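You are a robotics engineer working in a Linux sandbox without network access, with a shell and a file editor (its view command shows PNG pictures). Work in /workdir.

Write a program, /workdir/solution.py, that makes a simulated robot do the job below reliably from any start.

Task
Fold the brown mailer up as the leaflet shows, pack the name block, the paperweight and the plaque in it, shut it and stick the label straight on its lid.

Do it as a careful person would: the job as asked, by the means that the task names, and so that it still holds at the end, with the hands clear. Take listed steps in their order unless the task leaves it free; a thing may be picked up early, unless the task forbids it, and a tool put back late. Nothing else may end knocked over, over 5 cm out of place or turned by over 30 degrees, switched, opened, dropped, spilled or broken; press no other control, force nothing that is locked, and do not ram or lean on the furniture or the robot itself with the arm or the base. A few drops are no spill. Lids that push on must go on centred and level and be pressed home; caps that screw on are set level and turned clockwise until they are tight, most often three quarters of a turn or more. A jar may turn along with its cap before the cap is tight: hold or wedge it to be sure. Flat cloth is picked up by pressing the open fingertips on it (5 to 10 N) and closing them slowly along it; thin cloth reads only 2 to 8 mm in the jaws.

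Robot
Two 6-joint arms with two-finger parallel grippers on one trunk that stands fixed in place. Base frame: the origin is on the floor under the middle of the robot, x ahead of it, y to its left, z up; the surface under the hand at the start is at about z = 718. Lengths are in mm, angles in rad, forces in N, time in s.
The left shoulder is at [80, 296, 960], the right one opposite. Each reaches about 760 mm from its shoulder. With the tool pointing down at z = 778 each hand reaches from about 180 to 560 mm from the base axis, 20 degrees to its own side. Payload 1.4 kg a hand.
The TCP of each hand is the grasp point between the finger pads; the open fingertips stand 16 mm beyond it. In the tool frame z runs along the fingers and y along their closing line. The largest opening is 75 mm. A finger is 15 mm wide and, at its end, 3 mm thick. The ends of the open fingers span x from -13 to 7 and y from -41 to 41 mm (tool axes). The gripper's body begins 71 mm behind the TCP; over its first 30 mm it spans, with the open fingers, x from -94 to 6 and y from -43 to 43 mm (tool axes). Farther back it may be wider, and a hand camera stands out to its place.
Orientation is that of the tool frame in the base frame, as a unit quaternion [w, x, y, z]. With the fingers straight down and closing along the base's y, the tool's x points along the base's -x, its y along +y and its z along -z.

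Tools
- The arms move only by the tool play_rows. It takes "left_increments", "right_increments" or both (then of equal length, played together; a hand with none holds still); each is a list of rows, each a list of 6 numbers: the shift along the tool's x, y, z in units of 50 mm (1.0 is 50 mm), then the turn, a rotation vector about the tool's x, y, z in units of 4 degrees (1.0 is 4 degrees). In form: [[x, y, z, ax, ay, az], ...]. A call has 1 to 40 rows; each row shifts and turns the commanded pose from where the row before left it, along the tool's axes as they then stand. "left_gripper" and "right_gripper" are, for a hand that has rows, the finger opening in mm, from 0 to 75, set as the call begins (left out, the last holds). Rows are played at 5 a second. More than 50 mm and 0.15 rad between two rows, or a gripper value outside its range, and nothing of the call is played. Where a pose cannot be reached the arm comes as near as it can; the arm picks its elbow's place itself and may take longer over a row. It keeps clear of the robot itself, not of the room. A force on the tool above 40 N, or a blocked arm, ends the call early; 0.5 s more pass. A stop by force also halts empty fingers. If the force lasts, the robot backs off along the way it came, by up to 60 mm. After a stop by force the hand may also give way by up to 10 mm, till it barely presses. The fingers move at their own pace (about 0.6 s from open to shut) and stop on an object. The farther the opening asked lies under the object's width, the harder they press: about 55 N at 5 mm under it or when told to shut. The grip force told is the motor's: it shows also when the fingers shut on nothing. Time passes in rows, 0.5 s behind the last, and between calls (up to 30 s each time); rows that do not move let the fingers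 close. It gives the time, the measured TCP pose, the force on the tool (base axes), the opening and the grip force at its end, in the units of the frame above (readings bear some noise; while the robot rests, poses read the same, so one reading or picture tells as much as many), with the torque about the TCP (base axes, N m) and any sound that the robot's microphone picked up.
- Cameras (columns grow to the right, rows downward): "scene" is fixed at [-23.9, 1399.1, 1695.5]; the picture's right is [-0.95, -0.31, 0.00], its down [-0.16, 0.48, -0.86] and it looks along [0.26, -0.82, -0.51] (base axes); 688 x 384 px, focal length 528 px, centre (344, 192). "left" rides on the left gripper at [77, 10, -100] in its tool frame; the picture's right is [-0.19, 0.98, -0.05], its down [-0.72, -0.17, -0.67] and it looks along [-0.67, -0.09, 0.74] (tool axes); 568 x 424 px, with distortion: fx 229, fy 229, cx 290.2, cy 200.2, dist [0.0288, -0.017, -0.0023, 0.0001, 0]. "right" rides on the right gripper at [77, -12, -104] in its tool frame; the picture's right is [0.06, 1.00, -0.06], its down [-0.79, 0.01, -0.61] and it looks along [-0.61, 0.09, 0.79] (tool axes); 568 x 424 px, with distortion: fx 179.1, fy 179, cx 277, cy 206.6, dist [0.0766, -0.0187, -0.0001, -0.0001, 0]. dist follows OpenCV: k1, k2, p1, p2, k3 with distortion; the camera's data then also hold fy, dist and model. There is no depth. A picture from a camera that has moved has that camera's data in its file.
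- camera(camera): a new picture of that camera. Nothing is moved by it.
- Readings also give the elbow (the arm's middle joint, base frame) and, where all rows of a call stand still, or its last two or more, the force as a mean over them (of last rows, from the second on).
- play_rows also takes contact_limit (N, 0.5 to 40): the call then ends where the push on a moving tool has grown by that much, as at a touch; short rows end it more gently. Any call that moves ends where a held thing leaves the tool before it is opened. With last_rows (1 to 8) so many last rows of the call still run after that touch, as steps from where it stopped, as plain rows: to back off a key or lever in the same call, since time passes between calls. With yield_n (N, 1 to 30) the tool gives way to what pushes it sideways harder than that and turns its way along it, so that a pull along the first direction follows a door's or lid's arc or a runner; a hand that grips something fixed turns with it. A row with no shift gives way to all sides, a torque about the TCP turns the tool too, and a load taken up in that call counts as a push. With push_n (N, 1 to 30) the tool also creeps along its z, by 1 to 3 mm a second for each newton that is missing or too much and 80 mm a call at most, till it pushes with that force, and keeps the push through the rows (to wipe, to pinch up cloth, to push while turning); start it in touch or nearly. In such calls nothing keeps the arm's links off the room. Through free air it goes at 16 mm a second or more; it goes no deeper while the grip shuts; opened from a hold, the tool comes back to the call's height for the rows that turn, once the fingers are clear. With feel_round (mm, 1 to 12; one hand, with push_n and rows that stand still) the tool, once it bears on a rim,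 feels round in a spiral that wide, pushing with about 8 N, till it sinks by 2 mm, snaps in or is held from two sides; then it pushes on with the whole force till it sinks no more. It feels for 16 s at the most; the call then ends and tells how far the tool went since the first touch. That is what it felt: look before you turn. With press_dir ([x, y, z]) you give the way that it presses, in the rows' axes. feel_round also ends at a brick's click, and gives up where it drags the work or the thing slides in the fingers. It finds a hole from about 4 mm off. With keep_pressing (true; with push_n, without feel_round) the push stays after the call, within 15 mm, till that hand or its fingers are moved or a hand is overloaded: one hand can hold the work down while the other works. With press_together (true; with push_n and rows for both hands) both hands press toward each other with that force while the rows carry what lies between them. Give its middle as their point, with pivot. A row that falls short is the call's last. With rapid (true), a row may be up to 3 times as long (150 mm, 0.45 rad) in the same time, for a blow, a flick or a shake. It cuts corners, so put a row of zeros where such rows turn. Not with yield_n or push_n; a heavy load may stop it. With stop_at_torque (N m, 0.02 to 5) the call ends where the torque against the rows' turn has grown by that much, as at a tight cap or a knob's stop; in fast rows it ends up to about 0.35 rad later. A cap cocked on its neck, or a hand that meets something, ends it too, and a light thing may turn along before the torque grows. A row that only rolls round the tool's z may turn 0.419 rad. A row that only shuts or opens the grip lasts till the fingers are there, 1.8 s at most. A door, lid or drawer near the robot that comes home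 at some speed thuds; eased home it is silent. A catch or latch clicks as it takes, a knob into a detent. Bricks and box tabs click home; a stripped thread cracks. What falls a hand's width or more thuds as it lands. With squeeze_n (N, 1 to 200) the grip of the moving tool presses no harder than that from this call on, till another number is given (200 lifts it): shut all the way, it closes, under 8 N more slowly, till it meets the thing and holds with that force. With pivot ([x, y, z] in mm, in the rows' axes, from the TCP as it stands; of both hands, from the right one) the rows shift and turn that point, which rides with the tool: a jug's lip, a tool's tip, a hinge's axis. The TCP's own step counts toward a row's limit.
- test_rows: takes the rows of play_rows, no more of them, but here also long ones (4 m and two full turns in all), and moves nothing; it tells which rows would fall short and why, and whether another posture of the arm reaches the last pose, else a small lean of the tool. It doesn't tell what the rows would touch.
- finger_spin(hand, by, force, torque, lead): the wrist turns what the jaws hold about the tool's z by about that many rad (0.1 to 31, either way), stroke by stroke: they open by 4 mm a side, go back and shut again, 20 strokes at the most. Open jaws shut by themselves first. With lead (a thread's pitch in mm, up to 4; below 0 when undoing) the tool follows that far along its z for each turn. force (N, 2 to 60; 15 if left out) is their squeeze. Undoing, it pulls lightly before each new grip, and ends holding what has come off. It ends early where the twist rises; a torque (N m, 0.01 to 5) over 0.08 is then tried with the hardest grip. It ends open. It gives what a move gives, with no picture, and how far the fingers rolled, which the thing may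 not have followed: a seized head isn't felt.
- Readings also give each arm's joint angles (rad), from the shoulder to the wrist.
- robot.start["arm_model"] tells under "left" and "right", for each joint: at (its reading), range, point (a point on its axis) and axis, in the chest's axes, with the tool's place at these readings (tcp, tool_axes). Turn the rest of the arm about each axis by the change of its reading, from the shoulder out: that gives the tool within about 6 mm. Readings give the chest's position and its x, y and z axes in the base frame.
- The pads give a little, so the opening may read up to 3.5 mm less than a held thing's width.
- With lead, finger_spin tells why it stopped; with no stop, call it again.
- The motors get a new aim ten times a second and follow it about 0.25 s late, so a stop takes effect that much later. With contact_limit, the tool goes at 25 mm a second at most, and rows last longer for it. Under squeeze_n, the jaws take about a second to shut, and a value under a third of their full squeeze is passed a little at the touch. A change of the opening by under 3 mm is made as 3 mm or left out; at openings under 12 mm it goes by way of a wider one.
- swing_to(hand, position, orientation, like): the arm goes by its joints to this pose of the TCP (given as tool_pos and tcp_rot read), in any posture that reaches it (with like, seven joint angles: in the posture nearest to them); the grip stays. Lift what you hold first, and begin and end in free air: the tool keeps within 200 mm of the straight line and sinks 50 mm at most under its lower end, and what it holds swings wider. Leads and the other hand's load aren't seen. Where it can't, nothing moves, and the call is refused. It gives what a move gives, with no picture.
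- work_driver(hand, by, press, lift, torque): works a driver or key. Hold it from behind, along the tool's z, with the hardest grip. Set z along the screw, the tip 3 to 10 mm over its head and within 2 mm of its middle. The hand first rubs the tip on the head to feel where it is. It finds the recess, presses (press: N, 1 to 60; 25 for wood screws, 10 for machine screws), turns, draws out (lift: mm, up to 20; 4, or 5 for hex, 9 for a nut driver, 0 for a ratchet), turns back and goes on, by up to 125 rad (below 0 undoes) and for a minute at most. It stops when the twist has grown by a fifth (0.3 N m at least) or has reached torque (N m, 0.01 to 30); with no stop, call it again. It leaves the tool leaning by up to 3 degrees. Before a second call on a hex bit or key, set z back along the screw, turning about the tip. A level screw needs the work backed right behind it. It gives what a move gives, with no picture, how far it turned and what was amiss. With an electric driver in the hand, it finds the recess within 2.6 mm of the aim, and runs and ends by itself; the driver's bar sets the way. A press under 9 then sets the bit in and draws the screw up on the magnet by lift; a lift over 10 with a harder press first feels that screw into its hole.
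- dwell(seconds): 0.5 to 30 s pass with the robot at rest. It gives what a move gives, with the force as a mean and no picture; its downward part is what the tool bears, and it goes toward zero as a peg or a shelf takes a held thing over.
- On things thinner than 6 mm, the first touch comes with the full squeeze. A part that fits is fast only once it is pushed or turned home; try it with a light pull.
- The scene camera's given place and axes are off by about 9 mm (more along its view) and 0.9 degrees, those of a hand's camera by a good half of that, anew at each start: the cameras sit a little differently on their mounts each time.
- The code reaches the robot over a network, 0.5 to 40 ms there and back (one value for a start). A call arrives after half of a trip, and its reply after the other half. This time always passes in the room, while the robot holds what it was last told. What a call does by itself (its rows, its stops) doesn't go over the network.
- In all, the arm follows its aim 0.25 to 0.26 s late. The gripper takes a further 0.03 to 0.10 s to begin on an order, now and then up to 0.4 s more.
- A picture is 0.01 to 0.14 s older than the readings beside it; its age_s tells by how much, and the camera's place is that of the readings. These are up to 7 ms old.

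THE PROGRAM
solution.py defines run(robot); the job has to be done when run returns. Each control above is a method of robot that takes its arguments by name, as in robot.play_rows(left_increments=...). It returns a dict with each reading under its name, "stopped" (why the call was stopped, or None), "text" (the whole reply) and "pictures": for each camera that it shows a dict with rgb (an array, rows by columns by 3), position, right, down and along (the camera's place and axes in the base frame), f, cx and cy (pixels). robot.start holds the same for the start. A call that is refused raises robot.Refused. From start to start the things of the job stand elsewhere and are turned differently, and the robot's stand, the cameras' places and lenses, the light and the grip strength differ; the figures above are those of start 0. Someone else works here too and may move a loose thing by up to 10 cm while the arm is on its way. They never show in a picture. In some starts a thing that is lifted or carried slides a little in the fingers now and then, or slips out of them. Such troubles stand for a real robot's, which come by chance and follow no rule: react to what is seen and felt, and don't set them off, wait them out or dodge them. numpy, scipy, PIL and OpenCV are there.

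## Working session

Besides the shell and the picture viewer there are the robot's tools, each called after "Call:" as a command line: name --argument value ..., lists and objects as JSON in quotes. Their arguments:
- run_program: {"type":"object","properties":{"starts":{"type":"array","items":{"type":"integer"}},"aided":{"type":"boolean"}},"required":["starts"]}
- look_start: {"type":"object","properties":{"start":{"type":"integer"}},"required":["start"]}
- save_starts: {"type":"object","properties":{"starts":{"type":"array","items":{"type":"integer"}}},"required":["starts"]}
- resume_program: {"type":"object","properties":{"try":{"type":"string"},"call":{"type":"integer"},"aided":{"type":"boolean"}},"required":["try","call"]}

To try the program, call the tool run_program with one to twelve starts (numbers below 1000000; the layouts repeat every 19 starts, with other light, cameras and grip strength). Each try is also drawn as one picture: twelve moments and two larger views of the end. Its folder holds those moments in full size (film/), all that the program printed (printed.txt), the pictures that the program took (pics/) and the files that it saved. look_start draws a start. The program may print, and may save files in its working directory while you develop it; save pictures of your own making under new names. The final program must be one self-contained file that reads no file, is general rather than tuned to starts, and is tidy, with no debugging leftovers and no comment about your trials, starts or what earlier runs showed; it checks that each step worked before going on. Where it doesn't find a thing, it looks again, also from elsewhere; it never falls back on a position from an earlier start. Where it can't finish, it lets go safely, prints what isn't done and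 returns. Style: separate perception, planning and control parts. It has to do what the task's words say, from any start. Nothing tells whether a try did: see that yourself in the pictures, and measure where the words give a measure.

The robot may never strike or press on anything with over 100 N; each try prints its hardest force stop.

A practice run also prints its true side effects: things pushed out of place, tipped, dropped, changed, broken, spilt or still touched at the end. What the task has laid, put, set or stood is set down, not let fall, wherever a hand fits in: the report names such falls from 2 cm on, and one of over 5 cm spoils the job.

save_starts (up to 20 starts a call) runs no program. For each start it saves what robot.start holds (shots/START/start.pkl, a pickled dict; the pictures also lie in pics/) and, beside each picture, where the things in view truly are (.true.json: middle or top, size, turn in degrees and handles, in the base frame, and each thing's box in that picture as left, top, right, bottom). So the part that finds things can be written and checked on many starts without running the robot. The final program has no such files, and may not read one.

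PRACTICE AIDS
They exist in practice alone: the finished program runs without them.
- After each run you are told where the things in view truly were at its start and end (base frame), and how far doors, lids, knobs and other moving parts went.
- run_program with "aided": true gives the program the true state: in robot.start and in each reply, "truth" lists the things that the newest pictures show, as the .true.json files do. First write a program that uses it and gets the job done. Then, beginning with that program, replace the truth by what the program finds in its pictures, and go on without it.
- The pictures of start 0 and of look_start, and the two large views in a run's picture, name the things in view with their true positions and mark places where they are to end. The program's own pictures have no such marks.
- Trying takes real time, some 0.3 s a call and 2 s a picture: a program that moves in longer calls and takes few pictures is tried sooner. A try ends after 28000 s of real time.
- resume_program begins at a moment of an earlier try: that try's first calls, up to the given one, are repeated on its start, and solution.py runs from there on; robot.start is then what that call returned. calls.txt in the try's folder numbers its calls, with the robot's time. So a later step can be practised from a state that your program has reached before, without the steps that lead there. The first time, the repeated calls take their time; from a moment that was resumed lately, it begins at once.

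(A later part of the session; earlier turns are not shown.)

```bash
cd /workdir; ls; wc -l dev/*.py; cat dev/base.py dev/model.py
```

```text
crop.py
dev
mont.py
pics
runs
shots
show_true.py
solution.py
src
start0
v
   51 dev/acts.py
   93 dev/base.py
  118 dev/ctl.py
  115 dev/est.py
   73 dev/kin.py
   24 dev/maps.py
  114 dev/model.py
   31 dev/shape.py
  619 total
import numpy as np, cv2
from scipy.spatial.transform import Rotation as Rot
np.set_printoptions(precision=1,suppress=True,linewidth=200)
HANDS=('left','right')
def unit(v):
    v=np.asarray(v,float); return v/np.linalg.norm(v)
def frame(R=None,p=None):
    T=np.eye(4)
    if R is not None: T[:3,:3]=R
    if p is not None: T[:3,3]=p
    return T
def rot(v): return cv2.Rodrigues(np.asarray(v,float))[0]
def rotvec(R): return Rot.from_matrix(R).as_rotvec()
def inv(T): return frame(T[:3,:3].T,-T[:3,:3].T@T[:3,3])
def apply(T,p): return np.asarray(p,float)@T[:3,:3].T+T[:3,3]
def axes_zx(z,x):
    z=unit(z); x=np.asarray(x,float); x=unit(x-z*(x@z)); return np.column_stack([x,np.cross(z,x),z])
def read_pose(r,h):
    q=r[h+'_tcp_rot']; return frame(Rot.from_quat([q[1],q[2],q[3],q[0]]).as_matrix(),r[h+'_tool_pos'])
def blend(A,B,s):
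    return frame(A[:3,:3]@rot(s*rotvec(A[:3,:3].T@B[:3,:3])),A[:3,3]+s*(B[:3,3]-A[:3,3]))
def cam_pose(p): return frame(Rot.from_matrix(np.column_stack([p['right'],p['down'],p['along']])).as_matrix(),p['position'])
J=[0,1,3,4,5,6]
class Kin:
    def __init__(s,start,h):
        m=start['arm_model'][h]; c=np.array(start['chest position'])
        s.at=np.array(m['at'])[J]; s.rng=np.array(m['range'])[J]; s.pt=np.array(m['point'])[J]+c
        s.ax=np.array([unit(m['axis'][j]) for j in J])
        s.T0=frame(Rot.from_matrix(np.array(m['tool_axes']).T).as_matrix(),m['tcp']+c)
    def chain(s,q):
        R=np.eye(3); t=np.zeros(3); P=[];A=[]
        for i in range(6):
            P.append(R@s.pt[i]+t); A.append(R@s.ax[i])
            R=R@rot(s.ax[i]*(q[i]-s.at[i])); t=P[-1]-R@s.pt[i]
        return frame(R,t)@s.T0,np.array(P),np.array(A)
    def fk(s,q): return s.chain(q)[0]
    def ik(s,T,q=None,n=40):
        q=s.at.copy() if q is None else np.array(q)
        for _ in range(n):
            F,P,A=s.chain(q)
            e=np.r_[T[:3,3]-F[:3,3],200*rotvec(T[:3,:3]@F[:3,:3].T)]
            if e@e<0.01: break
            Jm=np.vstack([np.cross(A,F[:3,3]-P).T,200*A.T])
            d=np.linalg.solve(Jm.T@Jm+100*np.eye(6),Jm.T@e)
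            q=np.clip(q+d*min(1,0.5/np.abs(d).max()),s.rng[:,0],s.rng[:,1])
        return q,np.linalg.norm(e)
class Bot:
    def __init__(s,robot):
        s.robot=robot; s.r=robot.start
        s.cmd={h:read_pose(s.r,h) for h in HANDS}
    def pose(s,h): return read_pose(s.r,h)
    def go(s,left=None,right=None,step=25,turn=0.12,lg=None,rg=None,**kw):
        goals={h:(g if isinstance(g,list) else [g]) for h,g in zip(HANDS,(left,right)) if g is not None}
        n=max(len(g) for g in goals.values())
        path={h:[] for h in goals}; at={h:s.cmd[h] for h in goals}
        for i in range(n):
            to={h:g[min(i,len(g)-1)] for h,g in goals.items()}
            k=1
            for h in goals:
                D=inv(at[h])@to[h]
                k=max(k,int(np.ceil(np.linalg.norm(D[:3,3])/step)),int(np.ceil(np.linalg.norm(rotvec(D[:3,:3]))/turn)))
            for h in goals: path[h]+=[blend(at[h],to[h],(j+1)/k) for j in range(k)]
            at=to
        N=len(next(iter(path.values())))
        for a in range(0,N,40):
            args=dict(kw)
            for h in goals:
                rows=[]
                for T in path[h][a:a+40]:
                    D=inv(s.cmd[h])@T; s.cmd[h]=T
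                    rows.append([float(x) for x in np.r_[D[:3,3]/50,np.degrees(rotvec(D[:3,:3]))/4]])
                args[h+'_increments']=rows
            if lg is not None: args['left_gripper']=lg
            if rg is not None: args['right_gripper']=rg
            s.r=s.robot.play_rows(**args)
            if s.r['stopped']:
                print('STOP',s.r['stopped'])
                for h in goals: s.cmd[h]=s.pose(h)
                break
        return s.r
class View:
    def __init__(s,p,T=None):
        s.rgb=np.asarray(p['rgb']); s.T=cam_pose(p) if T is None else T
        s.K=np.array([[p['f'],0,p['cx']],[0,p.get('fy',p['f']),p['cy']],[0,0,1.]]); s.dist=np.array(p.get('dist',[0]*5),float)
    def project(s,P,T=None):
        c=apply(inv(s.T if T is None else T),P); z=np.maximum(c[...,2],1e-3); x=c[...,0]/z; y=c[...,1]/z
        r2=x*x+y*y; k1,k2,p1,p2,k3=s.dist; ok=(r2<4)
        r2=np.minimum(r2,4); g=1+r2*(k1+r2*(k2+r2*k3))
        u=s.K[0,0]*(x*g+2*p1*x*y+p2*(r2+2*x*x))+s.K[0,2]; v=s.K[1,1]*(y*g+p1*(r2+2*y*y)+2*p2*x*y)+s.K[1,2]
        return np.where(ok[...,None],np.stack([u,v],-1),-1e3)
    def sample(s,P,img=None):
        uv=s.project(P).astype(np.float32)
        return cv2.remap(s.rgb if img is None else img,uv[...,0],uv[...,1],cv2.INTER_CUBIC)
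from base import *
from scipy.special import ndtr
HALF=1.5
def mirror(P): return [(-x,y) for x,y in P[::-1]]
def both(P): return list(P)+mirror(P)
def make_panels():
    # name: (parent, point on crease, outward direction, outline counter-clockwise)
    P={'floor':(None,None,None,both([(88,-53.5),(88,53.5)])),
       'front':('floor',(0,-53.5),(0,-1),both([(4,-97),(8,-99.5),(10.5,-103.5),(11,-107.5),(85,-107.5),(85,-53.5)])),
       'back':('floor',(0,53.5),(0,1),both([(85,53.5),(85,108.5),(77,108.5)])),
       'lid':('back',(0,108.5),(0,1),both([(77,108.5),(77,204),(77,212),(72.5,212)])),
       'tuck':('lid',(0,212),(0,1),both([(72.5,212),(71.7,240),(69,249.7),(62.2,257),(52,260.5)]))}
    ear=[(85,56.5),(130,56.5),(133.5,59.5),(133.5,90.6),(109,104),(85,106)]
    side={'fear':('front',(85,-80),[(x,-y) for x,y in ear[::-1]]),
          'bear':('back',(85,80),ear),
          'wing':('lid',(77,160),[(77,110),(84,112),(96,119.3),(108,130.7),(122.3,154.5),(122.3,189),(77,205)]),
          'outer':('floor',(88,0),[(88,-54.5),(143,-54.5),(143,-50.5),(143,50.5),(143,54.5),(88,54.5)]),
          'top':('outer',(143,0),[(143,-50.5),(150,-50.5),(150,50.5),(143,50.5)]),
          'inner':('top',(150,0),[(150,-50.5),(202,-47.5),(202,-36),(204.5,-34),(204.5,-20),(202,-18),(202,18),(204.5,20),(204.5,34),(202,36),(202,47.5),(150,50.5)])}
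    for n,(par,c,o) in side.items():
        for s,k in (('R',1),('L',-1)):
            P[n+s]=(par+s if par in side else par,(k*c[0],c[1]),(k,0),o if k>0 else mirror(o))
    return P
PAN=make_panels(); NAMES=list(PAN)
SLOTS=[[(k*x,m*y) for x,y in [(78.5,16),(78.5,38),(83.5,38),(83.5,16)]][::k*m] for k in (1,-1) for m in (1,-1)]
def panel_frames(M,ang):
    F={}
    for n,(par,c,d,o) in PAN.items():
        if par is None: F[n]=M; continue
        a=ang.get(n,0)
        if a==0: F[n]=F[par]; continue
        R=rot(np.array([d[1],-d[0],0])*np.radians(a)); c=np.r_[c,0]
        F[n]=F[par]@frame(R,c-R@c)
    return F
def masks():
    out={}
    for n,v in PAN.items():
        m=np.zeros((800,880),np.uint8); cv2.fillPoly(m,[np.round((np.array(v[3])+[220,120])*2).astype(np.int32)],1); out[n]=m>0
    return out
MASK=masks()
def inside(n,p):
    i=np.clip(np.round((p[...,:2]+[220,120])*2),0,[879,799]).astype(int); return MASK[n][i[...,1],i[...,0]]
def edge_samples(step=5):
    E=[]
    for k,n in enumerate(NAMES):
        for o in [PAN[n][3]]+(SLOTS if n=='floor' else []):
            o=np.array(o,float)
            for a,b in zip(o,np.roll(o,-1,0)):
                L=np.linalg.norm(b-a)
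                if L<7: continue
                t=(b-a)/L; nrm=np.array([t[1],-t[0]]); m=max(1,int((L-5)/step))
                for s in (np.arange(m)-(m-1)/2)*step+L/2:
                    p=a+t*s
                    crease=any(inside(q,p+nrm*1.0) for q in NAMES if q!=n)
                    near=any(inside(q,p+nrm*d) for q in NAMES for d in (4,7))
                    E.append([k,p[0],p[1],nrm[0],nrm[1],crease,near])
    return np.array(E)
EDGES=edge_samples()
def measure(view,uv,nr,w,reach,sigma=1.0,half=4):
    """offset (px along nr) of the best edge, and its strength"""
    s=np.arange(-reach-half,reach+half+0.01,0.5); H=4*half+1
    g=(uv[:,None]+nr[:,None]*(s[None,:,None]+w[:,None,None]/2)).astype(np.float32)
    prof=cv2.remap(view.rgb,g[...,0],g[...,1],cv2.INTER_LINEAR).astype(np.float32)
    t=np.stack([-nr[:,1],nr[:,0]],-1)[:,None].astype(np.float32)
    for d in (-1,1): prof+=cv2.remap(view.rgb,(g+d*t)[...,0],(g+d*t)[...,1],cv2.INTER_LINEAR)
    prof/=3
    x=np.linspace(-half,half,H)[None]+w[:,None]/2
    face=ndtr(-x/sigma); out=ndtr((x-w[:,None])/sigma)
    B=np.stack([face+0.4*(1-face-out),out],-1)
    W=np.lib.stride_tricks.sliding_window_view(prof,H,1) # N,O,3,H
    coef=np.einsum('nkh,noch->nock',np.linalg.pinv(B),W)
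    res=((W-np.einsum('nhk,nock->noch',B,coef))**2).mean((2,3))
    var=W.var(3).mean(2)
    a=np.maximum(coef[...,0],0)+8; b=np.maximum(coef[...,1],0)+8
    ca=np.log(a[...,0]/a[...,2]); cb=np.log(b[...,0]/b[...,2])
    ok=(ca-cb>0.12)&(a[...,0]>60)&(b.mean(-1)>0.5*a.mean(-1))&(cb<0.4)&(cb>-0.4)
    sc=np.where(ok,(var+2)/(res+2+0.02*var),0)
    i=sc.argmax(1); N=np.arange(len(i)); j=np.clip(i,1,sc.shape[1]-2)
    q=(res+2)/(var+2); l,c,r=q[N,j-1],q[N,j],q[N,j+1]
    off=-reach+0.5*(j+np.clip(0.5*(l-r)/np.maximum(l-2*c+r,1e-9),-1,1))
    return off,np.where(i==j,sc[N,i],0)
def fit_flat(view,M,reaches=(20,12,6,3,3)):
    E=EDGES[(EDGES[:,5]==0)&(EDGES[:,6]==0)]
    P=apply(M,np.c_[E[:,1:3],np.full(len(E),HALF)]); Nn=np.c_[E[:,3:5],np.zeros(len(E))]@M[:3,:3].T; Z=M[:3,2]
    h,wd=view.rgb.shape[:2]
    for reach in reaches:
        uv=view.project(P); vis=(uv[:,0]>6)&(uv[:,0]<wd-7)&(uv[:,1]>6)&(uv[:,1]<h-7)
        if vis.sum()<30: return None
        p=P[vis];n=Nn[vis];uv=uv[vis]
        t=view.project(p+np.cross(Z,n))-uv; t/=np.linalg.norm(t,axis=1)[:,None]; nr=np.c_[t[:,1],-t[:,0]]
        sc=((view.project(p+n)-uv)*nr).sum(1); nr*=np.sign(sc)[:,None]
        w=np.maximum(((view.project(p-2*HALF*Z)-uv)*nr).sum(1),0)
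        off,q=measure(view,uv,nr,w,reach); g=q>3
        if g.sum()<25: return None
        tgt=uv+nr*off[:,None]
        for it in range(8):
            def f(x): return ((view.project(p[g],view.T@frame(rot(x[3:]/200),x[:3]))-tgt[g])*nr[g]).sum(1)
            r=f(np.zeros(6)); Jm=np.stack([(f(np.eye(6)[k]*.1)-r)/.1 for k in range(6)],1)
            c=max(0.5,reach*0.5*0.75**it); wt=1/(1+(r/c)**2)**2
            A=Jm.T@(wt[:,None]*Jm); x=-np.linalg.solve(A+0.01*np.eye(6),Jm.T@(wt*r))
            view.T=view.T@frame(rot(x[3:]/200),x[:3])
    return dict(n=int((abs(r)<1).sum()),vis=int(vis.sum()),rms=float(np.sqrt(np.mean(r[abs(r)<1]**2))),A=A,p=p[g],tgt=tgt[g],nr=nr[g],r=r,idx=np.where(vis)[0][g],mm=-r/abs(sc[g]),w=w[g])
def find_tip(view,gap,side):
    """view.T in the tool frame; returns the tip's pixel"""
    Y,Z=np.meshgrid(np.arange(-22,22,.25)+side*(gap/2+1),np.arange(-12,36,.25))
    P=np.dstack([0*Y+5,Y,Z]); g=cv2.GaussianBlur(view.sample(P).astype(np.float32).mean(-1),(0,0),1)
    dark=np.percentile(g[:40],5); back=cv2.morphologyEx(cv2.GaussianBlur(g,(0,0),3),cv2.MORPH_CLOSE,np.ones((1,101)))
    if np.percentile(back[60:],10)<dark+45: return None
    n,lab=cv2.connectedComponents((g<(dark+back)/2).astype(np.uint8))
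    if not lab[20].any(): return None
    m=lab==np.bincount(lab[20][lab[20]>0]).argmax(); rows=np.where(m.sum(1)>=3)[0]; k=rows.max()
    if k>len(g)-8 or not 8<m[k-12].sum()<36: return None
    ks=np.arange(k-20,k-3); c=[Y[0][m[i]].mean() for i in ks]
    return view.project(np.array([5,np.polyval(np.polyfit(ks,c,1),k),Z[k,0]]))
```

```bash
cd /workdir; cat dev/ctl.py dev/acts.py dev/kin.py
```

```text
import pickle,os
from kin import *
SHORT={'front wall':'front','back wall':'back','lid':'lid','tuck flap':'tuck'}
for a,b in (('left','L'),('right','R')):
    for u,w in {'front ear':'fear','back ear':'bear','lid wing':'wing','outer wall':'outer','wall top':'top','inner wall':'inner'}.items(): SHORT[a+' '+u]=w+b
END=np.array([1,0,16.]); GIVE=1/np.array([290,280,225,13.2,13.2,13.2])
DRAG=np.array([.002,.002,.002,.009,.009,.009])
def hand(p,z,x,at=END):
    R=axes_zx(z,x); return frame(R,np.asarray(p,float)-R@np.asarray(at,float))
class Ctl:
    def __init__(s,robot):
        s.robot=robot; s.r=robot.start; s.e=Est(robot.start); s.n=0; s.truth={}; s.pics=[]
        s.cmd={h:read_pose(s.r,h) for h in HANDS}; s.note(s.r); s.want={h:None for h in HANDS}
    def __getstate__(s): return {k:v for k,v in s.__dict__.items() if k not in('robot','pics')}
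    @staticmethod
    def load(robot,path):
        s=pickle.load(open('/workdir/runs/'+path+'.pkl','rb')); s.robot=robot; s.pics=[]; return s
    def mark(s,name): pickle.dump(s,open(name+'.pkl','wb')); print('MARK',name,s.n)
    def note(s,r):
        if 'truth' in r: s.truth={SHORT.get(t['name'][13:],t['name']):t for t in r['truth']}
    def call(s,name,**kw):
        s.n+=1; r=getattr(s.robot,name)(**kw); s.note(r)
        if 'clock' in r: s.r=r
        for l in r['text'].split('\n'):
            if not l.startswith(('clock','left_','right_','chest','taken','left joints','right joints')): print('   >',s.n,l[:230])
        return r
    def q(s,h): return np.array(s.r[h+'_joint angles'])[J]
    def pose(s,h): return s.e.tool(h,s.r)
    def aim(s,h):
        T=read_pose(s.r,h); U=s.pose(h); C=s.cmd[h]
        return frame(U[:3,:3]@T[:3,:3].T@C[:3,:3],C[:3,3]+U[:3,3]-T[:3,3])
    def shot(s,h):
        p=s.call('camera',camera=h)['pictures'][h]
        os.makedirs('obs',exist_ok=True); pickle.dump((h,s.r,p,s.e,s.truth),open('obs/%03d_%s.pkl'%(s.n,h),'wb'))
        return p
    def look(s,h,**kw): return s.e.see_box(h,s.r,s.shot(h),**kw)
    def go(s,left=None,right=None,step=25,turn=0.12,lg=None,rg=None,hold=0,**kw):
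        if not hasattr(s,'goal'): s.goal={h:(s.pose(h),np.zeros(3)) for h in HANDS}
        goals={h:[k if isinstance(k,tuple) else (k,np.zeros(3)) for k in (g if isinstance(g,list) else [g])] for h,g in zip(HANDS,(left,right)) if g is not None}
        for h,g in zip(HANDS,(lg,rg)):
            if g is not None and h not in goals: goals[h]=[s.goal[h]]
        n=max(len(g) for g in goals.values())
        path={h:[] for h in goals}; load={h:[] for h in goals}; at=dict(s.goal)
        for i in range(n+hold):
            to={h:g[min(i,len(g)-1)] for h,g in goals.items()}; k=1
            for h in goals:
                D=inv(at[h][0])@to[h][0]
                k=max(k,int(np.ceil(np.linalg.norm(D[:3,3])/step)),int(np.ceil(np.linalg.norm(rotvec(D[:3,:3]))/turn+np.linalg.norm(to[h][1]-at[h][1])/8)))
            for h in goals:
                path[h]+=[blend(at[h][0],to[h][0],(j+1)/k) for j in range(k)]
                load[h]+=[at[h][1]+(to[h][1]-at[h][1])*(j+1)/k for j in range(k)]
            at=to
        s.goal.update(at)
        gp={h:s.r[h+'_finger_gap'] if g is None else g for h,g in zip(HANDS,(lg,rg))}
        N=len(next(iter(path.values()))); PP={h:path.get(h) or [s.pose(h)]*N for h in HANDS}
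        d=[hands_gap(a,gp['left'],b,gp['right']) for a,b in zip(PP['left'],PP['right'])]
        if min(d)<10: print('   HANDS near',round(min(d)),np.argmin(d),N)
        for h in goals:
            q=s.q(h); worst=0
            for i,T in enumerate(path[h]):
                path[h][i],q,err=s.e.to_reading(h,T,q)
                if err>worst: worst,qw=err,q
                q0,drag=s.__dict__.setdefault('drag',{}).get(h,(q,0*q)); drag=np.clip(drag+1.5*(q-q0),-DRAG,DRAG); s.drag[h]=(q,drag)
                U,P,A=s.e.kin[h].chain(q); dq=GIVE*(np.cross(A,apply(U,END)-P)@load[h][i]/1000)+drag
                path[h][i]=path[h][i]@inv(U)@s.e.kin[h].fk(q+dq)
            if worst>2: print('   UNREACHABLE',h,round(worst,1),np.round(qw,2).tolist())
        N=len(next(iter(path.values())))
        for a in range(0,N,40):
            args=dict(kw)
            for h in goals:
                rows=[]
                for T in path[h][a:a+40]:
                    D=inv(s.cmd[h])@T; s.cmd[h]=T
                    rows.append([float(x) for x in np.r_[D[:3,3]/50,np.degrees(rotvec(D[:3,:3]))/4]])
                args[h+'_increments']=rows
            if lg is not None: args['left_gripper']=lg
            if rg is not None: args['right_gripper']=rg
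            r=s.call('play_rows',**args)
            if r['stopped'] or 'short' in r['text']:
                for h in goals: s.cmd[h]=read_pose(r,h); s.goal[h]=(s.pose(h),np.zeros(3))
                s.fails=getattr(s,'fails',0)+1
                if s.fails>1: raise RuntimeError('stopped')
                return False
        return True
    def true_box(s):
        m=s.truth['brown mailer']; return frame(rot([0,0,m['yaw']*DEG]),m['centre'])
    def say(s,tag,hs=HANDS,M=None):
        M=s.e.box() if M is None else M; I=inv(M); o=f'{s.n} {tag}:'
        for h in ([hs] if isinstance(hs,str) else hs):
            p=apply(I@s.pose(h),END); o+=f" {h[0]}{p} d{apply(I@s.goal[h][0],END)-p} F{(I[:3,:3]@s.r[h+'_ft_force']).round(0)} g{s.r[h+'_finger_gap']:.0f}"
        m=s.truth.get('brown mailer')
        if m: o+=f" box{apply(I,m['centre']).round(0)} {m['yaw']:.0f} t{m['tilt']}"
        o+=' '+' '.join(f"{k}={t['now']:.0f}" for k,t in s.truth.items() if abs(t.get('now',0))>=1)
        print(' '.join(o.replace('. ',' ').replace('.]',']').split()).replace('[ ','[').replace(' ]',']'))
DOWN=axes_zx([0,0,-1],[-1,0,0])
def calibrate_aided(c):
    st=c.robot.start; m=c.truth['brown mailer']; e=c.e
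    e.forget(BOX,m['centre']+[0,0,m['yaw']],[.5,.5,.3,.01,.01,.3])
    for h in HANDS: print(e.see_tips(h,st,st['pictures'][h]),e.see_box(h,st,st['pictures'][h]))
    M=e.box(); ctr=M[:3,3]
    for dx,dy,dz,tx,ty,rz in [(0,130,130,0,0,.6),(60,140,90,-.5,-.2,-.5),(40,110,100,-.3,-.6,.2),(-20,150,70,-.6,.1,0),(100,120,70,-.2,-.2,-.9)]:
        g={h:frame(rot([k*tx,ty,0])@rot([0,0,k*rz])@DOWN,ctr+[dx,k*dy,dz]) for h,k in zip(HANDS,(1,-1))}
        c.go(**g,hold=1); print([c.look(h) for h in HANDS])
def about(p,axis,deg):
    R=rot(unit(axis)*deg*DEG); return frame(R,np.asarray(p)-R@p)

def sync(c,show=False):
    """aided: take the mailer's state from the truth"""
    m=c.truth.get('brown mailer')
    if m: c.e.x[44:46]=m['centre'][:2]; c.e.x[49]=m['yaw']
    for i,n in enumerate(HINGES):
        if n in c.truth: c.e.x[ANG.start+i]=c.truth[n]['now']
    return c.e.box()
def lean(az,a):
    """tool z when the wrist leans by a toward azimuth az"""
    return [-np.sin(a*DEG)*np.cos(az*DEG),-np.sin(a*DEG)*np.sin(az*DEG),-np.cos(a*DEG)]
def dirn(az): return np.array([np.cos(az*DEG),np.sin(az*DEG),0])
def up(T,z): return frame(p=[0,0,z])@T
from ctl import *
import io,contextlib
Z=np.array([0,0,1.])
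def quiet(f,*a):
    with contextlib.redirect_stdout(io.StringIO()): return f(*a)
def other(h): return 'left' if h=='right' else 'right'
def G(h,g): return {h[0]+'g':g}
class Crease:
    """frame at a crease: u outward, z up"""
    def __init__(s,M,name,shift,roll,gap=28):
        _,c,d,_=PAN[name]; u=np.r_[d,0.]; t=np.cross(Z,u); o=np.r_[c,0.]; o=o+abs(t)*(shift-abs(t)@o)
        s.H=M@frame(np.column_stack([u,t,Z]),o); s.roll=roll; s.gap=gap
    def key(s,f,r,a,push=0,lift=0,dz=0,du=0,down=0):
        e=np.array([np.cos(f*DEG),0,np.sin(f*DEG)]); n=np.array([-e[2],0,e[0]])
        T=hand(r*e-1.5*n+[du,0,dz],lean(0,a),[0,s.roll,0],s.at())
        return s.H@T,s.H[:3,:3]@(lift*n-push*e-down*Z)
    def at(s): return [1,s.roll*(s.gap/2 if s.gap else -2.5),16]
    def where(s,c,h):
        p=apply(inv(s.H)@c.pose(h),s.at()); return 'f%.0f r%.1f z%.1f'%(np.degrees(np.arctan2(p[2]+1.5,p[0])),np.hypot(p[0],p[2]),p[2])
def pin_keys(M,p,z,x,f=22):
    K=lambda h:M@hand([p[0],p[1],h],z,x)
    return [K(40),K(6),K(1.3),(K(1.3),-f*Z)]
def now(c,n): return c.truth[n]['now'] if n in c.truth else np.nan
def duo(c,h,keys,pin,share=.5,**kw):
    """the pinning hand takes up a share of the sideways force"""
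    return c.go(**{h:keys,other(h):[(pin[0],pin[1]-share*k[1]*[1,1,0]) for k in keys]},**kw)
def flick(c,h,C,name,R,f1,pre,load,pin,a=7):
    """friction lift of a flat edge"""
    down=2+pre*.35
    duo(c,h,[C.key(0,R,a,dz=20,du=7),C.key(0,R,a,dz=7,du=6),C.key(0,R,a,dz=1.5,du=5),C.key(0,R,a,du=4,down=2.5),C.key(0,R,a,pre*.5,down=4),C.key(0,R,a,pre,down=down)],pin,**G(h,C.gap),hold=1); w0=C.where(c,h)
    F0=C.H[:3,:3].T@c.r[h+'_ft_force']
    duo(c,h,[C.key(f,R,a,pre,load*min(1,f/15)) for f in np.linspace(0,f1,9)[1:]],pin); w1=C.where(c,h); f=now(c,name)
    F1=C.H[:3,:3].T@c.r[h+'_ft_force']
    duo(c,h,[C.key(f1,R+4,a),C.key(0,R+8,a,dz=R*np.sin(f1*DEG))],pin)
    print(name,w0,F0.round(0),'|',w1,F1.round(0),'lift',f,'rest',now(c,name)); return now(c,name)
def world(c,skip=()):
    M=c.e.box(); B=BODY+[block(M,[-900,-900,-100],[900,900,-1.5])]+panel_blocks(M,c.e.angles(),skip)
    for t in c.__dict__.setdefault('things',{}).values(): B.append(t)
    return B
def transit(c,h,key,gap=None):
    T=key[0] if isinstance(key,tuple) else key; o=other(h); B=world(c); g0=c.r[h+'_finger_gap']; g=g0 if gap is None else gap
    ob=balls(o,inverse(o,c.pose(o))[0],c.r[o+'_finger_gap'])
    def room(Q):
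        b=balls(h,Q,g); return np.minimum(clearance(*b,B),apart(b,ob)-10)
    q1,m=inverse(h,T)
    if m<0: print('   transit: out of reach',h,m,q1.round(2).tolist())
    path=route(h,inverse(h,c.goal[h][0])[0],q1,room)
    if path is None: raise RuntimeError('no route')
    s=np.r_[0,np.cumsum(np.linalg.norm(np.diff(path,axis=0)*SPAN,axis=1))]; u=np.linspace(0,s[-1],int(s[-1]/20)+2)[1:]
    Q=np.stack([np.interp(u,s,np.array(path)[:,i]) for i in range(6)],1)
    c.go(**{h:list(forward(h,Q)[0])},**G(h,g),step=45,turn=.135)
from shape import *
SIDE={'left':1,'right':-1}
LIMITS=np.array([[-2.5,2.5],[-1.535,2.059],[.28,3.05],[-1.535,1.535],[-1.535,1.535],[-2.059,2.059]])
UPPER,FORE,CRANK,WRIST=264.,np.hypot(60,245),np.arctan2(60,245),74.
TCP=np.array([44,0,166.3])
def turn(axis,a):
    a=np.asarray(a,float); R=np.zeros(a.shape+(3,3)); i,j=(axis+1)%3,(axis+2)%3
    R[...,axis,axis]=1; R[...,i,i]=R[...,j,j]=np.cos(a); R[...,j,i]=np.sin(a); R[...,i,j]=-R[...,j,i]
    return R
def frames(R,p):
    T=np.zeros(np.shape(p)[:-1]+(4,4)); T[...,:3,:3]=R; T[...,:3,3]=p; T[...,3,3]=1; return T
def shoulder(h): return np.array([60,300*SIDE[h],960.])
def joints(r,h):
    q=np.array(r[h+'_joint angles'])[J]; q[4]-=np.pi/2; q[[0,4,5]]*=-SIDE[h]; return q
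def forward(h,q):
    Rz=turn(2,q[...,0]); P=[shoulder(h)+0*Rz[...,0]]; P.append(P[0]+20*Rz[...,0])
    for L,a in ((UPPER,q[...,1]),(FORE,q[...,1]+q[...,2]-CRANK),(WRIST,q[...,1:4].sum(-1))):
        R4=Rz@turn(1,a); P.append(P[-1]+L*R4[...,2])
    R=R4@turn(0,q[...,4])@turn(2,q[...,5]); P.append(P[-1])
    return frames(R,P[-1]+R@TCP),np.stack(P,-2),np.stack([Rz[...,2]]+[Rz[...,1]]*3+[R4[...,0],R[...,2]],-2)
def inverse(h,T):
    R=T[...,:3,:3]; w=T[...,:3,3]-R@TCP-shoulder(h); az=np.arctan2(w[...,1],w[...,0]); L=turn(2,-az)@R
    th=np.arctan2(L[...,0,2],L[...,2,2])%(2*np.pi)
    r=np.hypot(w[...,0],w[...,1])-20-WRIST*np.sin(th); z=w[...,2]-WRIST*np.cos(th)
    c=(r*r+z*z-UPPER**2-FORE**2)/(2*UPPER*FORE); b=np.arccos(np.clip(c,-1,1))
    q2=np.arctan2(r,z)-np.arctan2(FORE*np.sin(b),UPPER+FORE*np.cos(b))
    q=np.stack([az,q2,b+CRANK,th-q2-b-CRANK,-np.arcsin(np.clip(L[...,1,2],-1,1)),np.arctan2(L[...,1,0],L[...,1,1])],-1)
    return q,np.minimum(np.minimum(q-LIMITS[:,0],LIMITS[:,1]-q).min(-1),2*(.97-c))
FB=np.array([(1,1.5,10,6),(-6,2,-4,11),(-4,5,-24,11),(-26,5,-26,12),(-8,10,-50,15),(-40,10,-52,17),(-74,10,-58,18)])
HB=np.array([(x,y,-88,31) for x in (-21,-67) for y in (-20,20)]+[(-44,0,-125,40),(-44,0,-166,40),(35,0,-111,20),(80,0,-106,30)],float)
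def balls(h,q,gap):
    T,P,A=forward(h,q); f=FB+[0,gap/2,0,0]; b=np.vstack([f,f*[1,-1,1,1],HB])
    c=b[:,:3]@np.swapaxes(T[...,:3,:3],-1,-2)+T[...,None,:3,3]
    arm=[P[...,4,:]-38*A[...,4,:]]+[P[...,3,:]+s*(P[...,2,:]-P[...,3,:]) for s in (0,.25,.5,.75,1)]
    return np.concatenate([c,np.stack(arm,-2)],-2),np.r_[b[:,3],36,52,42,42,45,55]
def block(T,lo,hi):
    lo,hi=np.array(lo,float),np.array(hi,float); return T@frame(p=(lo+hi)/2),(hi-lo)/2
BODY=[block(np.eye(4),[-200,-600,0],[160,600,875])]
def panel_blocks(M,ang,skip=()):
    F=panel_frames(M,ang); return [block(F[n],np.r_[np.min(PAN[n][3],0),-1.5],np.r_[np.max(PAN[n][3],0),1.5]) for n in NAMES if n not in skip]
def clearance(c,r,blocks):
    out=np.full(c.shape[:-2],1e3)
    for T,half in blocks:
        d=abs((c-T[:3,3])@T[:3,:3])-half
        out=np.minimum(out,(np.linalg.norm(np.maximum(d,0),axis=-1)+np.minimum(d.max(-1),0)-r).min(-1))
    return out
def apart(a,b):
    (c,r),(d,s)=a,b
    D=(c*c).sum(-1)[...,:,None]+(d*d).sum(-1)[...,None,:]-2*c@np.swapaxes(d,-1,-2)
    return (np.sqrt(np.maximum(D,0))-r[:,None]-s).min((-1,-2))
SPAN=np.array([450,450,350,250,200,130.])
def route(h,q0,q1,room,want=22):
    """room(q) -> clearance; returns joint waypoints"""
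    rng=np.random.default_rng(0); dist=lambda a,b:np.linalg.norm((a-b)*SPAN,axis=-1); c0,c1=room(np.array([q0,q1]))
    def ok(Q): return room(Q)>=np.minimum(want,np.minimum(c0-2+.1*dist(Q,q0),c1-2+.1*dist(Q,q1)))
    def free(a,b):
        Q=np.linspace(a,b,int(dist(a,b)/10)+2); return ok(Q[::5]).all() and ok(Q).all()
    if free(q0,q1): return [q0,q1]
    trees=[([q0],[0]),([q1],[0])]
    for i in range(1500):
        (N,up_),(O,oup)=trees[i%2],trees[1-i%2]
        q=np.clip(q0+rng.random()*(q1-q0)+rng.normal(size=6)*(60+i/2)/SPAN,LIMITS[:,0]+.08,LIMITS[:,1]-.08)
        k=dist(np.array(N),q).argmin(); q=N[k]+(q-N[k])*min(1,100/dist(q,N[k]))
        if not free(N[k],q): continue
        N.append(q); up_.append(k); m=dist(np.array(O),q).argmin()
        if not free(q,O[m]): continue
        def back(N,U,k): return [N[k]]+(back(N,U,U[k]) if k else [])
        path=(back(N,up_,len(N)-1)[::-1]+back(O,oup,m))[::1-2*(i%2)]
        for _ in range(40):
            if len(path)<3: break
            a,b=np.sort(rng.choice(len(path)-1,2,replace=False)); p,s=(path[j]+rng.random()*(path[j+1]-path[j]) for j in (a,b))
            if free(p,s): path=path[:a+1]+[p,s]+path[b+1:]
        return path
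```

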